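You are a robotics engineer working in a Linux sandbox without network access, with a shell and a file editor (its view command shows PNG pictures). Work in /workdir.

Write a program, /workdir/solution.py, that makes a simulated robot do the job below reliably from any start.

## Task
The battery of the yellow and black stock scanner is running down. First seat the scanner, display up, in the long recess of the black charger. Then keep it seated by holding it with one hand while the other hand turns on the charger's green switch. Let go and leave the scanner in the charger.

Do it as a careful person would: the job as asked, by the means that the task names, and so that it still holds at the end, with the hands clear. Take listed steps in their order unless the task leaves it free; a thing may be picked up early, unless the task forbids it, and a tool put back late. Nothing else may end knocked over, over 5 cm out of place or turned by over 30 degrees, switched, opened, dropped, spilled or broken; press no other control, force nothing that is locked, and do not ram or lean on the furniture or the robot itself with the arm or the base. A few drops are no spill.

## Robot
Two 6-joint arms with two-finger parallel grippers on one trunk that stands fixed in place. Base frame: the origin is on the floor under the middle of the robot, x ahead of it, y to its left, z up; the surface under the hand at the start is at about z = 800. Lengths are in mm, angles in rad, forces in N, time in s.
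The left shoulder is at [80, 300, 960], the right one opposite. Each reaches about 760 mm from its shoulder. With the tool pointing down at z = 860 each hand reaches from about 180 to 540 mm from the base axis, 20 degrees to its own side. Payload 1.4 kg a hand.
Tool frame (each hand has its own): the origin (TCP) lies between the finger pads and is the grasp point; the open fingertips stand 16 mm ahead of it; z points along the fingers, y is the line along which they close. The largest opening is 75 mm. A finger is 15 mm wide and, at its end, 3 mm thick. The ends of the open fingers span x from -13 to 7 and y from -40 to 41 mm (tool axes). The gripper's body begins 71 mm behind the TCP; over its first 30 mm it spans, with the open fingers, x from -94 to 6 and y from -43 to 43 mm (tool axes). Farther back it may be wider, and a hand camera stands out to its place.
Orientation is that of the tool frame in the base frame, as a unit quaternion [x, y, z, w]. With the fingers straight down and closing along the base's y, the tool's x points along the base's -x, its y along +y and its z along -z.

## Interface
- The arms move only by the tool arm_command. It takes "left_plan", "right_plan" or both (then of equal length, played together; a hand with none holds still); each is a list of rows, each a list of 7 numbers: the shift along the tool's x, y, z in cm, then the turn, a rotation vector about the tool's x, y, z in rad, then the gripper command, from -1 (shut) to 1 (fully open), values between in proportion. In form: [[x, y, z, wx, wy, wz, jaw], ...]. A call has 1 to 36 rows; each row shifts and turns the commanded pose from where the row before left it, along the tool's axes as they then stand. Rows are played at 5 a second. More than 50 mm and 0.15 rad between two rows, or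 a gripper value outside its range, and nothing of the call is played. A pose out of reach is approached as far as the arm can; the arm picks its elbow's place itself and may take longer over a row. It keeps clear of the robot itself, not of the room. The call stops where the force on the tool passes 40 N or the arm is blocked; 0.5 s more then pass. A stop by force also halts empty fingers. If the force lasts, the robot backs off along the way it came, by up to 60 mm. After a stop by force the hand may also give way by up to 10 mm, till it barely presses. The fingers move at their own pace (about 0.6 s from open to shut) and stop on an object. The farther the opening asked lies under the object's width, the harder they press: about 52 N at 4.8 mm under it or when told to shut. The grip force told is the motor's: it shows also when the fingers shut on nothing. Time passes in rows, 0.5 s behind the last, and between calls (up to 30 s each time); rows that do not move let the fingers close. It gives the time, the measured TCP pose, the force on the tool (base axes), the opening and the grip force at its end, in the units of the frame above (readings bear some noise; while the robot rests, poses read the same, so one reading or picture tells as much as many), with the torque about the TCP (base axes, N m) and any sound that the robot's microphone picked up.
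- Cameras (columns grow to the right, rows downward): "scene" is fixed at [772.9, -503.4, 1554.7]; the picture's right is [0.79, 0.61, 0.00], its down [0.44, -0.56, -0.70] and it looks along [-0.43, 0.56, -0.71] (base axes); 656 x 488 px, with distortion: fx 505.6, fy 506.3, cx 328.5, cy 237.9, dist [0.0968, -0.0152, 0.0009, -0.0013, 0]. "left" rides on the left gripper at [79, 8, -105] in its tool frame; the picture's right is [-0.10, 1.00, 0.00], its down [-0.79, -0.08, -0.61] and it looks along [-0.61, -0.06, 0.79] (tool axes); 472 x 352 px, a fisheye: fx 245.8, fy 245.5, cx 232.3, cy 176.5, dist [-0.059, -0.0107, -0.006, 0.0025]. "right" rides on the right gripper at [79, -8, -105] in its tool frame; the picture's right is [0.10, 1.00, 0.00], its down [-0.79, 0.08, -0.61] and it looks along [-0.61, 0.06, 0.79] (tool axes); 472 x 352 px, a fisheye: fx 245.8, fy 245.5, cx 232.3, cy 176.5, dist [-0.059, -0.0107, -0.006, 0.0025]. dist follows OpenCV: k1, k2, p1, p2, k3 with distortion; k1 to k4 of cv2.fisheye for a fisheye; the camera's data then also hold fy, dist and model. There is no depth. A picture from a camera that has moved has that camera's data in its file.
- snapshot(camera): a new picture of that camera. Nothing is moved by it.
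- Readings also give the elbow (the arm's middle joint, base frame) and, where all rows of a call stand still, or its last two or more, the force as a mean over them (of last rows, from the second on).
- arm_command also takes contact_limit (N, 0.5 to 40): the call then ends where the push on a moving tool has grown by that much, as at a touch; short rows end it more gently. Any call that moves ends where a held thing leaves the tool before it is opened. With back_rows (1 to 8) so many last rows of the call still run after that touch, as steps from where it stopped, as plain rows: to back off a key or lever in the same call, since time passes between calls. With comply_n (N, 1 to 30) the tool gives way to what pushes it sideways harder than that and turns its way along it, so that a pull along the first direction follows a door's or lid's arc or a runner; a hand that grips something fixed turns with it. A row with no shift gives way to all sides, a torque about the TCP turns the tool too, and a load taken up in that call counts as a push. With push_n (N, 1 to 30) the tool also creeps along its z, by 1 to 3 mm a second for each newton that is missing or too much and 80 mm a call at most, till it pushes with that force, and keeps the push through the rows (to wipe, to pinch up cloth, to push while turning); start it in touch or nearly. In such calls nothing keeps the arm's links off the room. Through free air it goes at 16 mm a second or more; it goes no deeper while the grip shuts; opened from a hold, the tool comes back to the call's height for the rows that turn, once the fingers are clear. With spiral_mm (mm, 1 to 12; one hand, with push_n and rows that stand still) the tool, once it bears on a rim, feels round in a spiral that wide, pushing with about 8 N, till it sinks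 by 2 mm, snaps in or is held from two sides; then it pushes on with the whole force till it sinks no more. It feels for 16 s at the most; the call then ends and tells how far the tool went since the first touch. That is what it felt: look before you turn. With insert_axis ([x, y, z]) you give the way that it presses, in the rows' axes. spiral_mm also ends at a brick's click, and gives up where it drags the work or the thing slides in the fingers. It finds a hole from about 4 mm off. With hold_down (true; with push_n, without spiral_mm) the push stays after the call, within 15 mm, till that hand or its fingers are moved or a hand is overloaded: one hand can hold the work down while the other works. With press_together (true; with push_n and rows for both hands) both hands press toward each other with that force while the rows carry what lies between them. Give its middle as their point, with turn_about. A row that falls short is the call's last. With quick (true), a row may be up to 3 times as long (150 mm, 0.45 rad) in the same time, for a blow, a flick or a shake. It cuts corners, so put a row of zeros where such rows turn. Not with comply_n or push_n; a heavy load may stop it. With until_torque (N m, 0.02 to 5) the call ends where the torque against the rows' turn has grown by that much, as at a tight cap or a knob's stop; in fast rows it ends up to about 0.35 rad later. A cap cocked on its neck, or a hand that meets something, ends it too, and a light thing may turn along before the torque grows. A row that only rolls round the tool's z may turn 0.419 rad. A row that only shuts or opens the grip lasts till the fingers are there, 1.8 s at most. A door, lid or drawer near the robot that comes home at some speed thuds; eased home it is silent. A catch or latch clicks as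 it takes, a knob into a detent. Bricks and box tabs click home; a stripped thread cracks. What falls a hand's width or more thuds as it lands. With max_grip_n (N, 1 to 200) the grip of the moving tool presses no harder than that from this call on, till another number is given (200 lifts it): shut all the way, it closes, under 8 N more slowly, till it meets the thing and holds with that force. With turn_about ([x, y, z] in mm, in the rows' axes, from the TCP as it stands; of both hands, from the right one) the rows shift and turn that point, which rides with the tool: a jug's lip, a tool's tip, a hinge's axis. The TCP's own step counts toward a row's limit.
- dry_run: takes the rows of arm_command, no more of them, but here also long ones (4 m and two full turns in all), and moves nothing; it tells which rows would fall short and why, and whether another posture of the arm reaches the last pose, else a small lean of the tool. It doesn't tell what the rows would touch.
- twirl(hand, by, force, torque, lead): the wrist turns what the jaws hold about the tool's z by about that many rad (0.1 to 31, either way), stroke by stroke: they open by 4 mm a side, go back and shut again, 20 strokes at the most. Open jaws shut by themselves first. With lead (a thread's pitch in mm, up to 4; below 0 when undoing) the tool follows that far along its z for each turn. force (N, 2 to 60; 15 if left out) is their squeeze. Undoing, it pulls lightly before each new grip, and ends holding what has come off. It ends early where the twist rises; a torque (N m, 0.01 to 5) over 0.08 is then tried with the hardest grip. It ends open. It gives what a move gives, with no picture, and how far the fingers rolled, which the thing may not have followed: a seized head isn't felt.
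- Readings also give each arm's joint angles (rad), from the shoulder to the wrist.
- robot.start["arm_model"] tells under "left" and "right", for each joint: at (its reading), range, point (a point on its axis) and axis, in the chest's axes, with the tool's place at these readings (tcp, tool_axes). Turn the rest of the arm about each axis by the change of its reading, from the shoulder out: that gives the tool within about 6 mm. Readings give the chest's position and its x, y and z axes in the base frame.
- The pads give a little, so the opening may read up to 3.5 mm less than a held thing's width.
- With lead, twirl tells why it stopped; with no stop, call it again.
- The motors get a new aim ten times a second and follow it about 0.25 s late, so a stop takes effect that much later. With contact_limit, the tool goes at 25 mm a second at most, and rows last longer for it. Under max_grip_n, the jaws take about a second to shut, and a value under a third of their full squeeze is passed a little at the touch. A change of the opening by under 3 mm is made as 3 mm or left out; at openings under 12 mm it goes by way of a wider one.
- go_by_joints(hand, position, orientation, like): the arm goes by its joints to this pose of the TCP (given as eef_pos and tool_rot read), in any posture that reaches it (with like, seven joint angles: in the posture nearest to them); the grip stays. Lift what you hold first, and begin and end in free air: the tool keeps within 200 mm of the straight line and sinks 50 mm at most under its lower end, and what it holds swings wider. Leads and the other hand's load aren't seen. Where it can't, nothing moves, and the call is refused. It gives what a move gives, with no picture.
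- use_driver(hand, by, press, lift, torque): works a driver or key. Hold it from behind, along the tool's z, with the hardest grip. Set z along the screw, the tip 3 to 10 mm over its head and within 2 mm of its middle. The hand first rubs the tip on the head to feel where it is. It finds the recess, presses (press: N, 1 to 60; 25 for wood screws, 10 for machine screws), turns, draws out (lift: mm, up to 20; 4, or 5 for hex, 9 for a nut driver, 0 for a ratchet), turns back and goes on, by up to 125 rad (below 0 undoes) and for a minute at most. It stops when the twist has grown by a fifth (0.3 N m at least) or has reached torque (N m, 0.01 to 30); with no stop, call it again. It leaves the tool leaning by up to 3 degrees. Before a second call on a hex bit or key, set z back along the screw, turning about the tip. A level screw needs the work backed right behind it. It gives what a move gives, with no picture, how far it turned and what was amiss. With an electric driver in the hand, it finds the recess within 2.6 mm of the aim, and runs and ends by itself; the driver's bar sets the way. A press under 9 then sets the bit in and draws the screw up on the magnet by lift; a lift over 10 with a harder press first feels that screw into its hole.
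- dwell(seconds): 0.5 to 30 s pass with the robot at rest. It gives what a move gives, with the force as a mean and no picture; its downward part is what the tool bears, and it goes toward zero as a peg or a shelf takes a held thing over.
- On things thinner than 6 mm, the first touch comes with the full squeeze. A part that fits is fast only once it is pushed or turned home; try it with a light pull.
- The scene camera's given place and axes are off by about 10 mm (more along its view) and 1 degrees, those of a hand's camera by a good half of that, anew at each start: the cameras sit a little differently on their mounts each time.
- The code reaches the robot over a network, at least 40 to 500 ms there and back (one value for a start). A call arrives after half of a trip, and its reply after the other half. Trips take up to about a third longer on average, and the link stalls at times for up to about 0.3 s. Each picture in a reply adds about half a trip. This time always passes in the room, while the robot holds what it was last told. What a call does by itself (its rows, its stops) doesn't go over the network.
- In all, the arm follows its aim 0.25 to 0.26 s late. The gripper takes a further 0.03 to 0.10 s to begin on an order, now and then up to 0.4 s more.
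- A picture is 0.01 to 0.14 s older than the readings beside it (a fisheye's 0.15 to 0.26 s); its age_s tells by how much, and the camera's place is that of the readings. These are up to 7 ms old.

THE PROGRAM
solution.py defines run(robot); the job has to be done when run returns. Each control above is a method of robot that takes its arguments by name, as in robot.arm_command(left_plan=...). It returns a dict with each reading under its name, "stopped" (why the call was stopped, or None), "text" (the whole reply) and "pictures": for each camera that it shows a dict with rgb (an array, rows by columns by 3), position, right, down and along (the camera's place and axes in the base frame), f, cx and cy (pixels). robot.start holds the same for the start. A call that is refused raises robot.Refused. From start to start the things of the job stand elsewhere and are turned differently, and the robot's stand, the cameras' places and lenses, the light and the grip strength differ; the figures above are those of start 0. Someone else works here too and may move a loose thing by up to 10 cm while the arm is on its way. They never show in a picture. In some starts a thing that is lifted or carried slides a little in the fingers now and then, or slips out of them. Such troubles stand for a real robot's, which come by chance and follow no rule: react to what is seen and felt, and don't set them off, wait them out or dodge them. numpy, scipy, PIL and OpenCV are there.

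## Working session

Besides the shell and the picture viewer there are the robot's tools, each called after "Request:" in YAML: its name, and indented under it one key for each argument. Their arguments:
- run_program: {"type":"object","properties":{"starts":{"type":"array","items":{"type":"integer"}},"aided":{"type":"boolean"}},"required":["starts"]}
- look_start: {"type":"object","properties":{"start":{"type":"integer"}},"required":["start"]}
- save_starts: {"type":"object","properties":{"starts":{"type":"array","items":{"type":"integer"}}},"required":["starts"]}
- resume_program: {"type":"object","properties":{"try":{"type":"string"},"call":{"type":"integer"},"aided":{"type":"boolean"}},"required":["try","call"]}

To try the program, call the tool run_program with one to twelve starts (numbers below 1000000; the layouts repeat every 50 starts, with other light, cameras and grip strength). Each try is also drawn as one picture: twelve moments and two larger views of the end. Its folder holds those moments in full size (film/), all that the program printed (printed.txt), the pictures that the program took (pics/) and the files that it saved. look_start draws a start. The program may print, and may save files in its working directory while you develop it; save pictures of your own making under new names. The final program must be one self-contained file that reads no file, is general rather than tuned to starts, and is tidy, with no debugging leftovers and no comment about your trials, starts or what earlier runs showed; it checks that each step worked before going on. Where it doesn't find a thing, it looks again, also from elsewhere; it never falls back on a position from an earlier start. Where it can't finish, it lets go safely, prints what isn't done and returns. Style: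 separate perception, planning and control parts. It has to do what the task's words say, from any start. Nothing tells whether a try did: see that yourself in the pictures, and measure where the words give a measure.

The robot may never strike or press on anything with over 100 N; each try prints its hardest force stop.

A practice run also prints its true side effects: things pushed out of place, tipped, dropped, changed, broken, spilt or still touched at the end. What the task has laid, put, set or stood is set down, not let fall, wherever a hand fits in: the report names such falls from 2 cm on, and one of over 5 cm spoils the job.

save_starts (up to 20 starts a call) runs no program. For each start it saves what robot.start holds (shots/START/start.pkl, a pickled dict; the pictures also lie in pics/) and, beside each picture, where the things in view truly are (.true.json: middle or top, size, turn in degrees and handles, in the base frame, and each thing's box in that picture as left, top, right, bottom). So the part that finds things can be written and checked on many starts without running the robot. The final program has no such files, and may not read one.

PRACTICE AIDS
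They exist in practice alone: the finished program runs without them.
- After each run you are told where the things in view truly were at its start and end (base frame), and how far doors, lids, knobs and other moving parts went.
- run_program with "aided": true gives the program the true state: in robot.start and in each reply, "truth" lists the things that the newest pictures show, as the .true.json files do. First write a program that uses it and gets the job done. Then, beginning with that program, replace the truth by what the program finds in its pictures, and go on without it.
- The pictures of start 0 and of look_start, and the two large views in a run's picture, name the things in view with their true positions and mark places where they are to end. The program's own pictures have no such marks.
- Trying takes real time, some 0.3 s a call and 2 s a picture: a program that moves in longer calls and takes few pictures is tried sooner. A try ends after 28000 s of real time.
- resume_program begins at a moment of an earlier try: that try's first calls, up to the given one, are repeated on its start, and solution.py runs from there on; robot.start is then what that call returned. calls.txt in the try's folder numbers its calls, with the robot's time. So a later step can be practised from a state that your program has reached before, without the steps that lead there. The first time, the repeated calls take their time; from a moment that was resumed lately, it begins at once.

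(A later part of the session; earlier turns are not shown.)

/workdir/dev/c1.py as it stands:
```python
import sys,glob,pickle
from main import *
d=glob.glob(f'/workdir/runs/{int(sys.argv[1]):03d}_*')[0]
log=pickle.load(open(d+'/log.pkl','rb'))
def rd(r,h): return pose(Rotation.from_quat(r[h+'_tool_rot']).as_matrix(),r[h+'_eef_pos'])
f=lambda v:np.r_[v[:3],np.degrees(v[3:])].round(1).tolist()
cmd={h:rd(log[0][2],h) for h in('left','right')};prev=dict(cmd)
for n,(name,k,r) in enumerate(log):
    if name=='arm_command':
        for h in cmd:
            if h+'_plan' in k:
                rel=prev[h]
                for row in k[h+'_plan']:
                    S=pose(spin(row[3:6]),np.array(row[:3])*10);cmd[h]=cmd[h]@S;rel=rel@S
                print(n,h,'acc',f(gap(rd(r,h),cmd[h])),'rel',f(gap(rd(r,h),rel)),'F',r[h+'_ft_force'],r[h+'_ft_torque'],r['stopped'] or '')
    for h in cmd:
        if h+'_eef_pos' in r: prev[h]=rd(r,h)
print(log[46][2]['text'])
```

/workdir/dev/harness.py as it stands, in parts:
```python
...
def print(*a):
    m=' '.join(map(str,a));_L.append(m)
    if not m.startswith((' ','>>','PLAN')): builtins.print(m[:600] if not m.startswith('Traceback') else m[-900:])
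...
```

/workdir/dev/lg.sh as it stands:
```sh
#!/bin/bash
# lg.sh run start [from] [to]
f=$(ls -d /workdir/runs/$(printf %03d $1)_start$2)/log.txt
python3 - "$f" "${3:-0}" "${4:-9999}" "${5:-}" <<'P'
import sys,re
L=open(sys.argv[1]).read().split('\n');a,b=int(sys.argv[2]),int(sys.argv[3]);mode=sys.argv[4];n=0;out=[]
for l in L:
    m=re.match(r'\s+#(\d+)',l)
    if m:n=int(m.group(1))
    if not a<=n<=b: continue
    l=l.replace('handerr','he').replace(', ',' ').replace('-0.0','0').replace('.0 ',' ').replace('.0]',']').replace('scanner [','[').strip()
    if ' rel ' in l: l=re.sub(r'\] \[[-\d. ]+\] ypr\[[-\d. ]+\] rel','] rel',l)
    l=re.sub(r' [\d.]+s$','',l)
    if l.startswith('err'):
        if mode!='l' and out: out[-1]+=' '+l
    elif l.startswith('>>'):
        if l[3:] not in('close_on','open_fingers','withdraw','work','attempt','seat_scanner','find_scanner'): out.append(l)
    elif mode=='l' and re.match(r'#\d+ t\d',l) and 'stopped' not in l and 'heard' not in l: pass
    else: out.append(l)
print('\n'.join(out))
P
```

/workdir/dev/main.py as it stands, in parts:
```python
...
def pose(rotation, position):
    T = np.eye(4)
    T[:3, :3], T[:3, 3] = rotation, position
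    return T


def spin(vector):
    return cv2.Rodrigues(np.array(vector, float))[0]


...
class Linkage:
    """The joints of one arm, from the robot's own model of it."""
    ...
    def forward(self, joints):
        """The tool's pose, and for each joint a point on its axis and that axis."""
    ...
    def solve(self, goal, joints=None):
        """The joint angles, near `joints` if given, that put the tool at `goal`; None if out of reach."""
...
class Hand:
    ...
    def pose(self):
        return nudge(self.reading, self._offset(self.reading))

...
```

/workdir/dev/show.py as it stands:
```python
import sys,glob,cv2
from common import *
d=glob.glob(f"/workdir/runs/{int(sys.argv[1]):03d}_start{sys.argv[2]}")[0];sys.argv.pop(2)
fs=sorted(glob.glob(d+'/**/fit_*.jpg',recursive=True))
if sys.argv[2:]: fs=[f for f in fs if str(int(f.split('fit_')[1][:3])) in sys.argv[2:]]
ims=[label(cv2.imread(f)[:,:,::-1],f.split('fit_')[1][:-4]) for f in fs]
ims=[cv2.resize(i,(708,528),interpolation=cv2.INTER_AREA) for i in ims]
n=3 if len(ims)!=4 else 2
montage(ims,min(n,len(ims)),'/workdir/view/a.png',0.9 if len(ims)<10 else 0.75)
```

View /workdir/view/a.png

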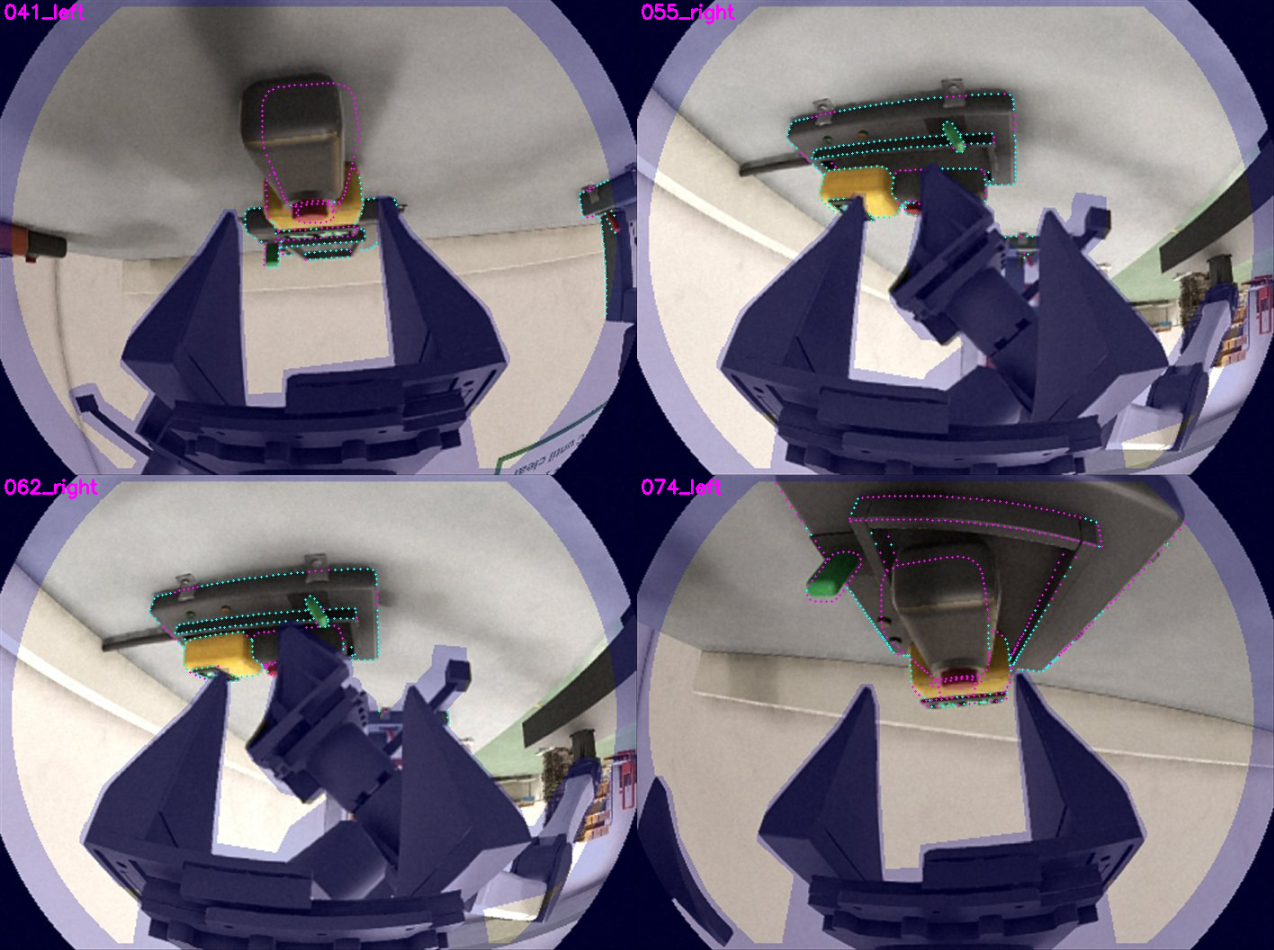

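```bash
cd /workdir && dev/lg.sh 9 7 97 117 | cut -c1-200; echo ...; dev/lg.sh 9 7 163 178 | cut -c1-200; cd dev; python show.py 9 7 123 162 167 176
```

```text
#97 look right [185/0.76 15/0.79 91/0.95] rel [-213.6 -0.5 44.7] ypr[0 -0.5 -0.8] ERR [0.3 2.8 -2.3] tilt1 he[-9.1 -1.5 -5.9 1.4 3.5 -2.1]
#98 t156 left 22r  pos[642.4 -11.4 906.5] F[-8.3 5.2 -1.2] op35.7 g54.9 q3 0.681 err [1.6 -0.7 22.5 -1.2 -0.8 0.6]
#99 t158 left 4r  pos[641.6 -10.7 886.3] F[-2.1 1 -0.7] op35.7 g55.1 q3 0.721 err [0.8 0 2.3 0.1 -0.1 -0.1]
#100 t159 left 2r  pos[640.6 -9.9 880] F[2.5 -2 -0.7] op35.7 g54.7 q3 0.738 err [-0.2 0.8 -3.9 0.3 0.3 -0.1]
#101 t160 left 2r  pos[641.4 -10.5 884.1] F[2.7 -2.3 -0.8] op35.7 g55.3 q3 0.721 err [0.6 0.2 0.1 0.1 0 -0.1]
#102 look right [137/0.79 7/0.88 55/0.85] rel [-0.1 -0.9 45.2] ypr[-1.4 3.8 0.3] ERR [3.1 5 -2.8] tilt5 he[-8.9 -0.9 -6.2 1.4 3.5 -2.2]
#103 t161 left 3r  pos[639 -8.7 863.2] F[7.8 -5.7 -3] op35.7 g55.3 q3 0.894 err [-1.1 1.8 -17.7 0.7 1.4 0]
#104 t162 left 3r  pos[639.6 -8.7 879.8] F[6.5 -4.5 -2.4] op35.7 g55.1 q3 0.922 err [-0.5 1.8 -1.1 -0.1 0 -0.2]
#105 t164 left 2r  pos[639.5 -10 883.7] F[-1.9 2.1 -3.5] op35.7 g54.7 q3 0.911 err [-0.6 0.5 2.8 0.2 -0.3 0.2]
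#106 t164 left 2r  pos[640.5 -11.2 886.5] F[1.7 -0.8 -2.6] op35.7 g54.8 q3 0.904 err [0.4 -0.7 5.5 -0.1 -0.5 0]
#107 look right [156/0.81 8/0.89 52/0.80] rel [1 -1.7 51.3] ypr[1.1 -0.9 -0.9] ERR [1.7 2.6 -1.7] tilt1 he[-9.2 -1.1 -6.6 1.6 3.4 -2.2]
#108 t166 left 2r  pos[640.3 -10.1 886.5] F[-3.2 2.7 -1.6] op35.7 g55.4 q3 0.901 err [0.4 -1.2 5.6 -0.3 -0.6 0.4]
#109 t167 left 2r  pos[639.9 -10.3 885.7] F[-7.7 4.1 -2.7] op35.7 g54.6 q3 0.899 err [0 -1.4 4.8 -0.3 -0.3 0]
#110 t168 left 2r  pos[640.2 -9.7 882.3] F[-7.2 3.9 -2.2] op35.7 g55.4 q3 0.894 err [0.3 -0.8 1.4 0 -0.1 -0.2]
#111 look right [139/0.79 8/0.89 57/0.84] rel [0.4 -2.2 47.4] ypr[-1.3 0 0.3] ERR [2.4 3.7 -1.6] tilt1 he[-9.7 -1.4 -6.7 1.7 3.4 -2.3]
#112 t169 left 2r  pos[640 -10 880.1] F[1.9 -1.8 -1] op35.7 g54.8 q3 0.897 err [0.2 -1.6 0.3 -0.1 0 -0.5]
#113 look right [136/0.79 9/1.00 53/0.80] rel [0.1 -0.8 45] ypr[-0.6 0.1 0.1] ERR [2.1 4.2 -2] tilt1 he[-9.7 -1.5 -6.4 1.7 3.4 -2.3]
>> set_down
#114 t172 left 7r  pos[644 -11.7 868.2] F[1.6 -0.8 0.5] op35.7 g54.9 q3 0.922 err [4.1 -2 8 -0.7 -1 -0.2]
#115 t174 left 10r  pos[645.1 -13.1 866.2] F[1.1 -0.8 2.2] op35.7 g55.1 q3 0.932 err [5.2 -3.4 8 -1.4 -1.6 0.1]
#116 t176 left 3r  pos[645 -13.9 867.3] F[0.8 -0.1 0.1] op48.7 g0.1 q3 0.932  {'left hand out of reach approached as far as the arm can': "row 1 (row 1: the arm can't take that pose from this posture;
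#117 look right [137/0.82 14/0.93 36/0.59] rel [7.2 -4 28.4] ypr[-0.3 -2.5 -10.9] ERR [3.5 5.4 -2.9] tilt13 he[-9.6 -2 -6.4 1.6 3.4 -2.2]
...
#163 t234 left 10r  pos[644.6 -2.7 892] F[3.4 -1.6 0.7] op63.8 g0.1 q3 1.056 err [-1.1 0.9 -7.4 0.5 0.7 -0.5]
#164 t235 left 3r  pos[645.9 -3 893.7] F[4.7 -3 0.2] op63.8 g0 q3 1.058 err [0.2 0.6 -5.7 0.1 0.2 0]
#165 t236 left 2r  pos[645.3 -3.1 895] F[-2.9 1.8 -1.7] op63.8 g0 q3 1.049 err [-0.4 0.5 -4.4 0.3 0.5 0.2]
#166 t237 left 2r  pos[647.2 -3.1 899.2] F[7.3 -4.5 0.6] op63.8 g0 q3 1.051 err [1.5 0.5 -0.3 -0.2 -0.2 0.1]
#167 look left [213/0.79 0/0.00 81/0.52] rel [0.9 -7.1 31.7] ypr[1.2 0.7 -11.6] ERR [0.1 -1.5 0.3] tilt12 he[-3.1 0.9 -13.7 0.5 3.1 2.3]
#168 t240 left 7r  pos[645.6 -7.4 886.4] F[-0.8 1 1] op63.8 g0 q3 1.059 err [2.4 -0.2 19.9 -0.6 -1.3 -0.3]
#169 t241 left 5r  pos[644.2 -7.7 869.4] F[1.4 -0.1 2.1] op63.8 g0.1 q3 1.068 err [1 -0.5 2.9 -0.2 -0.5 0.3]
#170 t242 left 2r  pos[643.4 -7.2 865.7] F[-6 4.3 1] op63.8 g0 q3 1.065 err [0.2 0 -0.7 0.1 0 0.3]
#171 t243 left 3r  pos[643.5 -7.4 865.7] F[0.1 0.6 2.4] op35.7 g55.2 q3 1.065
>> lift
#172 t245 left 4r  pos[641.8 -5.9 868.7] F[-3.7 1.8 -2.4] op35.7 g54.7 q3 1.045 err [-1.7 1.5 -16.9 0.5 1.1 0]
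#173 t247 left 4r  pos[638.6 -5 873.2] F[-4.5 3.4 -2.5] op35.7 g55.1 q3 1.014 err [-4.9 2.4 -12.3 1.2 2.3 -0.1]
#174 t248 left 4r  pos[639.6 -5.3 873.3] F[7.1 -4.3 -2.6] op35.7 g54.3 q3 1.031 err [-3.9 2.1 -12.2 1 1.6 -0.2]
#175 t249 left 3r  pos[640.1 -5.2 877.8] F[6.4 -3.2 -3.4] op35.7 g54.6 q3 1.033 err [-3.4 2.2 -7.7 0.6 1.2 -0.1]
#176 look right [133/0.80 8/0.89 43/0.61] rel [-3.1 -3.9 35.3] ypr[0.9 -0.4 -10] ERR [-0.2 -0.7 1.1] tilt9 he[-10.3 -3.1 -5.1 1.6 3.5 -2.2]
>> insert
#177 t251 left 5r  pos[653.6 -12.1 935.4] F[1.9 -1.6 1.5] op0 g31.5 q3 0.806 stopped in row 5 (left hand): the held thing left the tool; the commanded pose is now the measured one {'stopped in row 5 (
TROUBLE ('the left hand was stopped: stopped in row 5 (left hand): the held thing left the tool; the commanded pose is now the measured one',)
>> let_go
#178 t252 left 3r  pos[654.2 -11.3 936] F[4.7 -2.3 1] op48.1 g0 q3 0.805  {'heard': 'click'}
```

View /workdir/view/a.png

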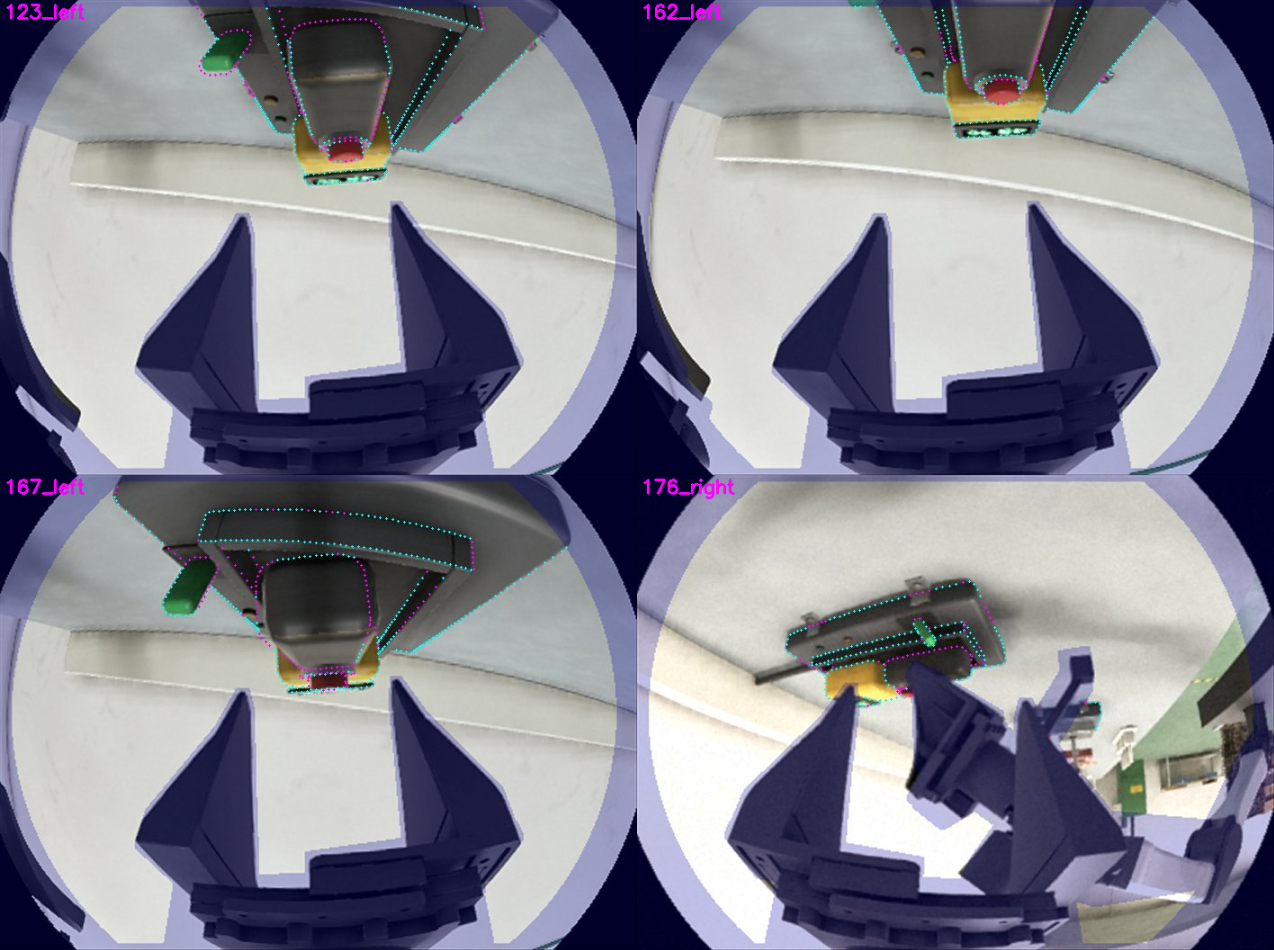

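```bash
cd /workdir/dev && cat > c2.py <<'E'
import sys,glob,pickle
from main import *
def rd(r,h): return pose(Rotation.from_quat(r[h+'_tool_rot']).as_matrix(),r[h+'_eef_pos'])
def data(d,h='left'):
    log=pickle.load(open(d+'/log.pkl','rb'));L=Linkage(log[0][2],h);L.low-=1;L.high+=1
    cmd=rd(log[0][2],h);q0=np.array(log[0][2][h+'_joint angles'])[L.JOINTS];q0=L.solve(cmd,q0);qc0=q0;out=[]
    for n,(name,k,r) in enumerate(log):
        if name=='arm_command' and h+'_plan' in k:
            for row in k[h+'_plan']: cmd=cmd@pose(spin(row[3:6]),np.array(row[:3])*10)
            if r['stopped']: cmd=rd(r,h)
            qr=np.array(r[h+'_joint angles'])[L.JOINTS]
            q=L.solve(rd(r,h),qr);qc=L.solve(cmd,qr)
            if q is None or qc is None: continue
            out.append(dict(n=n,q=q,qr=qr,dq=q-q0,dc=qc-qc0,lag=qc-q,held=r[h+'_grasp_force']>45 and r[h+'_opening']>20,F=np.r_[r[h+'_ft_force'],r[h+'_ft_torque']],rows=len(k[h+'_plan']),L=L));q0=q;qc0=qc
    return out
if __name__=='__main__':
    D=data(f'/workdir/runs/{int(sys.argv[1]):03d}_start{sys.argv[2]}')
    i=lambda v:' '.join(f'{x:5.0f}' for x in v*1000)
    for e in D:
        if int(sys.argv[3])<=e['n']<=int(sys.argv[4]):
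            T,p,a=e['L'].forward(e['q']);tau=np.cross(a,T[:3,3]-p)@e['F'][:3]/1000+a@e['F'][3:]
            print(f"{e['n']:3d} {'H' if e['held'] else ' '} dq {i(e['dq'])} | lag {i(e['lag'])} | tau {' '.join(f'{x:5.2f}' for x in tau)}")
E
python c2.py 9 7 76 178
```

```text
 76 H dq    14   -65   218  -222    32    25 | lag     4   -18    10   -14     5     6 | tau -0.08 -1.25 -2.54 -2.18 -0.02  0.26
 77 H dq     1   -20    43   -30     1     1 | lag     4    16    -3    -2     1     7 | tau  0.09 -0.17  0.64  0.89 -0.14 -0.12
 78   dq     0     5    -7     7     1    -0 | lag     4    10     4    -9     0     7 | tau  0.05  0.83  1.39  1.03 -0.01 -0.17
 79   dq     0   -19  -213   253    -1     0 | lag     1    -2   -20    11    -1     1 | tau  0.23  1.10  0.97  0.44 -0.04 -0.04
 81   dq    -1     0   -11     9    -0    -0 | lag     2    -2    -9     3    -1     1 | tau -0.16  0.68  0.85  0.60  0.08 -0.08
 82   dq   214  -540  1109 -1197   572    16 | lag     2    -7     5   -14    11    -7 | tau  0.09 -0.24 -1.26 -0.74 -0.17  0.13
 84   dq     4    -4    -8    24    13   -22 | lag     3    -5   -12     1    14    -1 | tau -0.51  0.93  0.69  0.22 -0.00 -0.01
 85   dq     0     0   -16    10     6     2 | lag     3    -2   -16     8    11     3 | tau -0.59  0.94  0.84  0.30  0.03 -0.02
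 87   dq     4    42    31   -91     4     3 | lag    -1    16    -1    -1     3     4 | tau -0.29 -0.92 -0.32  0.00  0.21 -0.09
 88   dq    -4    18    15   -14    -2    -1 | lag    -1    16    -0     5    -3     6 | tau  0.00 -1.05 -0.87 -0.32  0.13  0.02
 90   dq     1    82    48  -118    -4     2 | lag    -3    20    -4     4    -3    13 | tau  0.21 -0.32 -0.33 -0.12 -0.02 -0.02
 91 H dq    -0     3    -0    -1    -0    12 | lag    -2    16    -4     5    -2     1 | tau  0.14 -1.00 -0.18  0.04  0.08 -0.06
 92 H dq    -1   -34   -11    95    -5    -2 | lag    -1   -13   -21     1     3     2 | tau -0.06  1.70  1.29  0.45 -0.20  0.04
 93 H dq     1   -17   -20    23    -7     2 | lag    -1   -24   -20   -27    17     2 | tau  0.16  1.93  1.55  0.63 -0.32  0.02
 94 H dq    -0   -14    -1   -23     4    -1 | lag    -0   -23   -16   -32    26     2 | tau  0.23  1.85  0.49  0.07 -0.55  0.08
 96 H dq   -20   -18   -65    64     4    -8 | lag    -0   -20   -27   -19    28    -1 | tau -0.05  1.77  1.51  0.60 -0.28  0.02
 98 H dq  -290   657 -1240   462  -196  -227 | lag    -3    -3   -13   -34    12    -6 | tau -0.52  1.27  2.17  1.95  0.36 -0.15
 99 H dq     1    15    43   -45     1   -19 | lag    -3     0   -12   -36    11    -3 | tau  0.05  0.70  0.81  0.62 -0.01 -0.02
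100 H dq    -1     2    17   -11    -2    -0 | lag    -3    -4   -14   -34    12     1 | tau  0.38  0.33 -0.21 -0.35 -0.23  0.08
101 H dq     0    -0   -13     8     1     1 | lag    -2   -10    -3   -42    12     3 | tau  0.50  0.38 -0.22 -0.40 -0.25  0.06
103 H dq    10   -32   168  -166    44     4 | lag     0   -35    -3   -45    16     1 | tau  0.94  1.11 -0.78 -1.13 -0.72  0.23
104 H dq    -1   -42    33   -22    -3    -3 | lag     4   -28   -21   -32    24     4 | tau  0.62  0.95 -0.66 -0.95 -0.54  0.22
105 H dq     5     3   -19    17    14     3 | lag     2   -19   -28   -31    17     4 | tau -0.56  2.45  2.02  1.05  0.00 -0.09
106 H dq    -0    -1    -6     0    -3    -0 | lag     1   -10   -29   -30    14     5 | tau -0.07  1.65  0.81  0.22 -0.15  0.01
108 H dq    -2    -1    -0     4    -7   -16 | lag    -2    -3   -27   -31     6    -1 | tau -0.59  1.39  1.58  1.04  0.21 -0.12
109 H dq    -1     2    -4     4    -8    -2 | lag    -3     1   -19   -36     6    -4 | tau  0.01  2.42  2.96  2.00  0.14 -0.17
110 H dq    -1     4     2    -2    -2    -7 | lag    -3     4   -19   -37    10    -0 | tau -0.08  2.07  2.64  1.81  0.18 -0.10
112 H dq     2     5    -2     1     8    17 | lag    -4     3   -15   -38    18     4 | tau  0.53  0.51 -0.06 -0.22 -0.34  0.06
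114 H dq    -0    20    23   -65     6     7 | lag    -2    10   -10   -28    20     6 | tau  0.06 -0.34 -0.45 -0.25 -0.15 -0.02
115 H dq     1     2    11   -22    -0     9 | lag    -3    18    13    19     3     1 | tau  0.17 -1.49 -1.16 -0.54 -0.08  0.04
116   dq     1    -1    -1    -2     0     0 | lag    -5    18    14    21     3     1 | tau -0.21 -0.08 -0.15 -0.09  0.04 -0.01
118   dq    -3   -89   -28   101    -0     2 | lag    -2    70  -200   162     1     4 | tau  0.04  1.04  0.86  0.43 -0.01 -0.02
121   dq    -1    -5     4    -5    -2    -0 | lag    -1    75  -204   167     2     5 | tau  0.46  0.13 -0.66 -0.70 -0.23  0.10
122   dq   -55   -25     6    12  -192    76 | lag    -3    76  -208   169    -2     2 | tau  0.26  0.08 -0.73 -0.76 -0.08  0.08
124   dq    -0   -10    16   -17     9    14 | lag    -1    73  -192   150    14     6 | tau  0.24 -0.19 -1.62 -1.48 -0.18  0.15
127   dq    -4     5    95  -104     2     1 | lag    -2    58  -154   138    12     4 | tau  0.42  0.44  0.62  0.42 -0.13 -0.06
128   dq     0    -2    -1     5    -0    -2 | lag    -3    71  -162   141    11     4 | tau  0.01  0.25  0.67  0.53 -0.01 -0.10
129   dq     0     2    -3     2     1     2 | lag    -4    80  -164   142     9     2 | tau -0.15 -0.25  0.17  0.24  0.02 -0.03
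130   dq    -3     2     3    -2    -1    -1 | lag    -3    86  -168   145     8     2 | tau -0.04 -0.01  0.83  0.76  0.06 -0.11
133   dq     2    56    38   -89     4     0 | lag    -4    54   -96   103     1    -3 | tau  0.12 -0.49 -0.00  0.16  0.02 -0.02
134   dq    -2     2    29   -41   -13    -1 | lag    -3    40   -89   118     7    -6 | tau  1.10 -1.17 -1.35 -0.72 -0.24  0.09
135   dq     1    -4    12   -13    -2    -6 | lag    -2    35  -101   150    15    -3 | tau  0.18  0.88  0.67  0.28  0.02  0.00
136   dq     1    -2    -5    16     2     3 | lag    -2    34  -112   167    21    -3 | tau  0.30  0.63 -0.30 -0.44 -0.13  0.08
137 H dq     1     2    -4    17     2    -1 | lag    -2    33  -108   150    19    -2 | tau  0.05  0.08 -0.34 -0.34 -0.08  0.01
138 H dq    -1   -11   -23    75     2    -2 | lag    -2    32  -143   145    18     1 | tau -0.01  1.73  1.06  0.33 -0.06  0.01
139 H dq     1     1   -18    31     7     2 | lag    -2    22  -144   101    10     1 | tau -0.76  2.41  2.12  1.10  0.14 -0.07
140 H dq    -2   -12     8   -28   -11    -1 | lag     0    20  -145    81    13     2 | tau -0.67  2.03  0.45 -0.16  0.04  0.02
141 H dq     3    -4     6   -19     3     1 | lag    -2    21  -150    81    13     1 | tau  0.13  1.97 -0.53 -0.94 -0.28  0.16
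143 H dq    46    54  -195   172   160   -79 | lag     4    99  -244   147    27     0 | tau -0.45  1.54  2.13  1.54  0.17 -0.14
144 H dq     7    50   -43    47    14     0 | lag     3    93  -227   135    26     2 | tau -0.20  1.39  1.65  1.15  0.03 -0.08
146 H dq     3    11   -15    13     5     5 | lag     3   100  -239   143    28     4 | tau -0.25  1.30  1.41  0.98  0.04 -0.11
148 H dq     6    21    12   -42    12    11 | lag     1    90  -195   124    24     5 | tau -1.31  1.59  2.48  1.92  0.48 -0.26
149 H dq    -3    -4    17   -21     2     3 | lag    -2    81  -170   203     9    -0 | tau -0.11 -0.58 -0.64 -0.50  0.01  0.10
150   dq     1    -1     1    41     1    -1 | lag    -2    82  -172   162     8     0 | tau  0.13  0.10  0.95  0.89  0.11 -0.05
155   dq   -55   -86    -3   -28  -188    45 | lag    -2    66  -188   142     2     4 | tau  0.26 -0.77 -2.80 -2.54 -0.24  0.20
158   dq    -6   -83    58   -46   -25   -21 | lag    -3    82  -211   158     6    -4 | tau  0.26  0.53 -0.39 -0.56 -0.12  0.12
159   dq     1    -1     3    -3     4    -4 | lag    -4   100  -241   181     7    -7 | tau -0.09 -0.06 -0.34 -0.30 -0.02  0.05
160   dq    -2     2   -29    20    -0    -5 | lag    -3   119  -247   184     8    -5 | tau  0.36  0.24 -0.45 -0.53 -0.17  0.08
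161   dq    -1     7    -3     7     0    -1 | lag    -2   118  -227   170     9    -3 | tau  0.93 -0.36  0.37  0.52 -0.18 -0.02
163   dq     1    12   187  -140    12    10 | lag    -2    57  -133   125    14     5 | tau -0.02 -0.61 -1.03 -0.66 -0.06 -0.01
164   dq     0    -3     6   -12     5     7 | lag    -0    53  -146   138    16     5 | tau  0.41 -0.46 -1.26 -0.92 -0.23  0.07
165   dq     1     0   -10    16     4     3 | lag    -0    48  -148   135    13     3 | tau -0.10  1.29  1.45  0.86  0.01 -0.12
166   dq    -2    -6     3   -12    -4    -2 | lag     2    47  -148   142    14     3 | tau  0.41 -0.83 -2.01 -1.45 -0.19  0.16
168   dq     9    22     6   -18    15    25 | lag     4    64  -119   121    19     9 | tau -0.29 -0.53 -0.14  0.04  0.08 -0.07
169   dq     4    26     7   -15    11     9 | lag     3    62  -108   121    14     6 | tau -0.29 -1.37 -1.09 -0.49  0.05 -0.05
170   dq     0     6    -2     4     1    -0 | lag     1    58  -104   119     7     2 | tau -0.67  0.04  1.31  1.08  0.30 -0.17
171 H dq    -1     1    -1     1    -3     0 | lag     3    57  -103   119    10     2 | tau -0.31 -1.42 -0.85 -0.28  0.07 -0.05
172 H dq     0    -2   -22    44     1     0 | lag     3    47  -136   143     9     1 | tau  0.03  1.67  1.72  0.89  0.05 -0.02
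173 H dq     1    -3   -29    56    -3    -0 | lag     3    36  -134   107    12     1 | tau -0.58  2.00  2.24  1.34  0.18 -0.15
174 H dq     0    -5    17   -25     2    -2 | lag     3    23  -137    91    13     4 | tau  0.35  0.94 -0.83 -1.02 -0.30  0.17
175 H dq    -1   -10     8    -7    -1     1 | lag     4    21  -149    81    16     6 | tau -0.12  1.75 -0.04 -0.50 -0.14  0.10
177   dq    32    27  -234   148   112  -103 | lag     0     0     0     0     0     0 | tau  0.40 -1.02 -1.02 -0.64 -0.21  0.13
178   dq    -1    -2     3    -3     2     2 | lag     1     2    -3     3    -2    -2 | tau -0.10 -0.74 -1.25 -0.99 -0.12  0.11
```

```bash
cd /workdir/dev && python - <<'E'
import pickle,numpy as np
for d in ('009_start7','009_start2'):
    log=pickle.load(open(f'/workdir/runs/{d}/log.pkl','rb'))
    for n,(name,k,r) in enumerate(log):
        if name=='arm_command':
            x=[l for l in r['text'].split('\n') if not l.startswith(('t:','left_','right_','chest','truth','left joints','right joints')) and l.strip() and not l.startswith(('{','[',' '))]
            if x: print(d,n,r['left_joint angles'],x[:2])
log=pickle.load(open(f'/workdir/runs/009_start7/log.pkl','rb'))
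print(log[0][2]['arm_model']['left']['range'])
for n in (114,115,116,118): print(n,log[n][2]['left_joint angles'],np.round(np.sum(log[n][1]['left_plan'],0),3))
E
```

```text
009_start7 53 [0.667, 0.721, 0.0, 1.325, 1.023, 1.532, -1.517] ['stopped in row 19 (left hand): the held thing left the tool; the commanded pose is now the measured one']
009_start7 116 [0.578, 1.073, 0.0, 0.932, 0.201, 2.016, 0.389] ["left hand out of reach, approached as far as the arm can: row 1 (row 1: the arm can't take that pose from this posture; short by 0.0 mm and 0.052 rad)"]
009_start7 177 [0.555, 1.012, 0.0, 0.806, 0.337, 1.962, 0.379] ['stopped in row 5 (left hand): the held thing left the tool; the commanded pose is now the measured one']
009_start7 178 [0.555, 1.012, 0.0, 0.805, 0.337, 1.962, 0.38] ['heard: click']
009_start7 179 [0.553, 1.119, 0.0, 0.326, 0.679, 1.96, 0.38] ['left hand out of reach, approached as far as the arm can: row 8 (row 8: the arm is stretched; short by 6.0 mm and 0.0 rad)']
009_start2 161 [0.583, 1.222, 0.0, 0.288, 0.993, 1.974, 0.52] ['left hand out of reach, approached as far as the arm can: row 10 (row 10: the arm is stretched; short by 6.0 mm and 0.0 rad)']
009_start2 163 [0.585, 1.23, 0.0, 0.286, 1.014, 1.974, 0.522] ['left hand out of reach, approached as far as the arm can: row 3 (row 3: the arm is stretched; short by 9.0 mm and 0.0 rad)']
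009_start2 337 [0.595, 1.187, 0.0, 0.298, 0.986, 1.997, 0.506] ['left hand out of reach, approached as far as the arm can: row 4 (row 4: the arm is stretched; short by 12.0 mm and 0.0 rad)']
009_start2 532 [0.597, 1.082, 0.0, 0.89, 0.49, 2.028, 0.483] ['heard: click']
[[-2.58309, 3.01942], [-1.53589, 2.05949], [0.0, 0.0], [0.03491, 3.05433], [-1.53589, 1.53589], [0.03491, 3.10669], [-2.05949, 2.05949]]
114 [0.576, 1.072, 0.0, 0.922, 0.225, 2.016, 0.38] [ 1.676e+00  1.130e-01  1.132e+00 -8.000e-03 -2.000e-03 -8.000e-03
 -7.000e+00]
115 [0.576, 1.075, 0.0, 0.932, 0.202, 2.016, 0.389] [ 2.595e+00  5.640e-01  3.650e-01 -7.000e-03  6.200e-02  2.500e-02
 -1.000e+01]
116 [0.578, 1.073, 0.0, 0.932, 0.201, 2.016, 0.389] [0.   0.   0.   0.   0.   0.   0.92]
118 [0.574, 0.984, 0.0, 0.906, 0.3, 2.014, 0.391] [-7.294 -0.875 -4.19   0.015 -0.029 -0.022  3.68 ]
```

```bash
cd /workdir && dev/lg.sh 9 7 116 122 | grep -v look | cut -c1-200; dev/lg.sh 9 7 150 155 | grep -v look | cut -c1-200; cd dev; python c1.py 9 2>/dev/null | head -0; python - <<'E'
import pickle,numpy as np
log=pickle.load(open(f'/workdir/runs/009_start7/log.pkl','rb'))
for n in (115,116,117,118): print(n,log[n][2]['left_eef_pos'],log[n][2]['left_tool_rot'],log[n][2]['left_joint angles'])
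print(np.round(log[118][1]['left_plan'],3))
E
python c2.py 9 2 44 66
```

```text
#116 t176 left 3r  pos[645 -13.9 867.3] F[0.8 -0.1 0.1] op48.7 g0.1 q3 0.932  {'left hand out of reach approached as far as the arm can': "row 1 (row 1: the arm can't take that pose from this posture;
#118 t180 left 12r  pos[641.5 -9.6 919.2] F[-1.1 0.5 -1.6] op48.7 g0 q3 0.906 err [-3.5 4.3 -22.9 -0.6 -0.8 0.2]
PLAN grip [-45 0 21] ypr[0 -53 0] open 64 place False
>> grasp
#121 t183 left 3r  pos[641.8 -9.4 921.3] F[3.7 -2.8 -0.5] op63.5 g0 q3 0.908
#122 t184 left 4r  pos[646 -9.4 929.1] F[4 -2.6 -0.4] op63.5 g0.1 q3 0.915 err [0 -1 -1.1 0.1 -0.2 0.1]
#150 t217 left 3r  pos[637.6 -7.8 858.8] F[-5.4 2.7 0.6] op48.7 g0.1 q3 0.84
#152 t220 left 11r  pos[634.7 -4 939.7] F[-9.1 6.4 -1.7] op48.7 g0.1 q3 0.396 err [-2.9 3.8 6.1 1 1.1 0.5]
PLAN grip [-45 0 21] ypr[0 -53 0] open 64 place False
>> grasp
#154 t223 left 3r  pos[636.8 -5.2 951] F[-4.9 2.5 -0.5] op63.8 g0 q3 0.37
#155 t225 left 6r  pos[654.1 -12.7 915.4] F[13.3 -7.4 0.3] op63.8 g0 q3 0.84 err [-2.3 1.8 -35.3 2.5 3.2 0.3]
115 [645.1, -13.1, 866.2] [-0.017, 0.877, -0.029, 0.48] [0.576, 1.075, 0.0, 0.932, 0.202, 2.016, 0.389]
116 [645.0, -13.9, 867.3] [-0.017, 0.876, -0.03, 0.481] [0.578, 1.073, 0.0, 0.932, 0.201, 2.016, 0.389]
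 44 H dq     1     1     1    -8     1    -1 | lag     2     6     4     1     3     5 | tau -0.42 -0.37  0.28  0.27  0.22 -0.08
 45 H dq    -1   -24   -16    93    -1    -1 | lag     3   -30   -14     2     4     6 | tau -0.03  1.75  1.18  0.28 -0.23  0.02
 46 H dq     3   -36   -16    22   -12     7 | lag     2   -27   -18   -21    18    -0 | tau -0.32  1.74  1.30  0.45 -0.13 -0.04
 47 H dq    -1    -0    -1   -17     6    -3 | lag     1   -26   -20   -26    25    -4 | tau -0.38  1.98  1.64  0.59 -0.22  0.01
 49 H dq   -22   -38   -26    10    -4   -45 | lag    -7   -28   -19   -20     7   -11 | tau  0.24  1.77  1.57  0.58 -0.32  0.06
 51 H dq  -313   603 -1105   371  -207  -271 | lag    -5     3   -34   -18     6    -7 | tau -0.03  2.72  3.64  2.78  0.05 -0.14
 52 H dq    -3    23     8   -19     4    -8 | lag    -3    -1   -12   -36    14    -9 | tau  0.53  0.59  0.67  0.50 -0.24  0.04
 53 H dq     1    -4    37   -31     4    -6 | lag    -3    -4   -22   -25    19    -6 | tau -0.18  1.48  1.78  1.28 -0.04 -0.09
 54 H dq    -1     3    -9    11    -1     0 | lag    -1   -10   -22   -26    25    -4 | tau  0.78 -0.01 -1.20 -1.29 -0.43  0.20
 56 H dq     4    18   -61    51    32    33 | lag     4     2   -28   -20    24     2 | tau -0.65  2.61  2.99  2.14  0.12 -0.23
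 57 H dq     6    13     1    -1     9     5 | lag     2     4   -38   -13    14     2 | tau -1.17  1.91  2.29  1.71  0.31 -0.22
 59 H dq     3    16    22   -55     1     7 | lag     0     4   -13   -20     4    -2 | tau -0.04 -0.62 -1.06 -0.84 -0.13  0.05
 60 H dq    -0   -18    57   -64     1     0 | lag     0    12     1    32    -7    -4 | tau  0.08 -2.63 -2.78 -1.86 -0.10  0.25
 61   dq    -1     3    -5    18    -3    -1 | lag     1    10     6    15    -4    -3 | tau  0.32 -1.34 -0.97 -0.42 -0.07  0.08
 63   dq     0     6  -293   282     0    -1 | lag     2     7   -17    18     4     2 | tau  0.28 -0.52 -0.67 -0.60 -0.09  0.09
 65   dq     1     3    -1     2     3     0 | lag     1     4   -16    16     1     1 | tau -0.23 -0.86 -1.06 -0.93  0.03  0.11
 66   dq   -45  -142   342  -257  -145    79 | lag    -6   -11    -7     6   -12     5 | tau  0.47 -0.41 -1.57 -1.49 -0.16  0.13Traceback (most recent call last):
  File "<stdin>", line 3, in <module>
KeyError: 'left_eef_pos'
```

```bash
cd /workdir/dev && cat > cases.py <<'E'
"""Replay logged runs with their own solution.py and dump the inputs of every fit."""
import sys,glob,pickle,importlib.util,numpy as np,os
def dump(d):
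    src=open(d+'/solution.py').read().split('# ---------------------------------------------------------------- development harness')[0]
    g={};exec(compile(src,'s','exec'),g)
    log=pickle.load(open(d+'/log.pkl','rb'));state={'n':0,'truth':{}}
    class End(BaseException): pass
    class R:
        start=log[0][2]
        class Refused(Exception): pass
        def __getattr__(s,name):
            def call(**k):
                state['n']+=1
                if state['n']>=len(log) or log[state['n']][0]!=name: raise End
                r=log[state['n']][2]
                for t in r.get('truth') or []: state['truth'][t['name']]=t
                return r
            return call
    cases=[];fit0=g['fit'];loc0=g['Sight'].locate;cur={}
    def loc(s,camera,name,*a,**k):
        cur.update(camera=camera,name=name,first=True,sight=s);return loc0(s,camera,name,*a,**k)
    def fit(v,b,*a,**k):
        if cur.get('first'):
            cur['first']=False;s=cur['sight']
            names=['scanner' if x.parts is g['SCANNER'].parts else 'gauge' if x.parts is g['GAUGE'].parts else 'charger' for x in b]
            h=s.hands['left']
            cases.append(dict(run=os.path.basename(d),n=state['n'],camera=cur['camera'],name=cur['name'],pic=v.lens,free=v.free,T=v.T.copy(),spread=v.spread,
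                bodies=[(m,x.T.copy(),x.spread) for m,x in zip(names,b)],truth=dict(state['truth']),left=h.pose,mount=h.mount,opening=h.opening,held=h.readings['left_grasp_force']>40))
        return fit0(v,b,*a,**k)
    g['fit']=fit;g['Sight'].locate=loc;g['print']=lambda *a:None
    try: g['run'](R())
    except End: print('diverged at',state['n'])
    pickle.dump(cases,open(f'/workdir/dev/cases_{os.path.basename(d)}.pkl','wb'));print(d,len(cases),state['n'],len(log))
for a in sys.argv[1:]: dump('/workdir/runs/'+a)
E
(python cases.py 009_start2 & python cases.py 009_start7 008_start34; wait)
```

```text
/workdir/runs/009_start2 147 541 542
/workdir/runs/009_start7 88 227 228
/workdir/runs/008_start34 16 52 53
```

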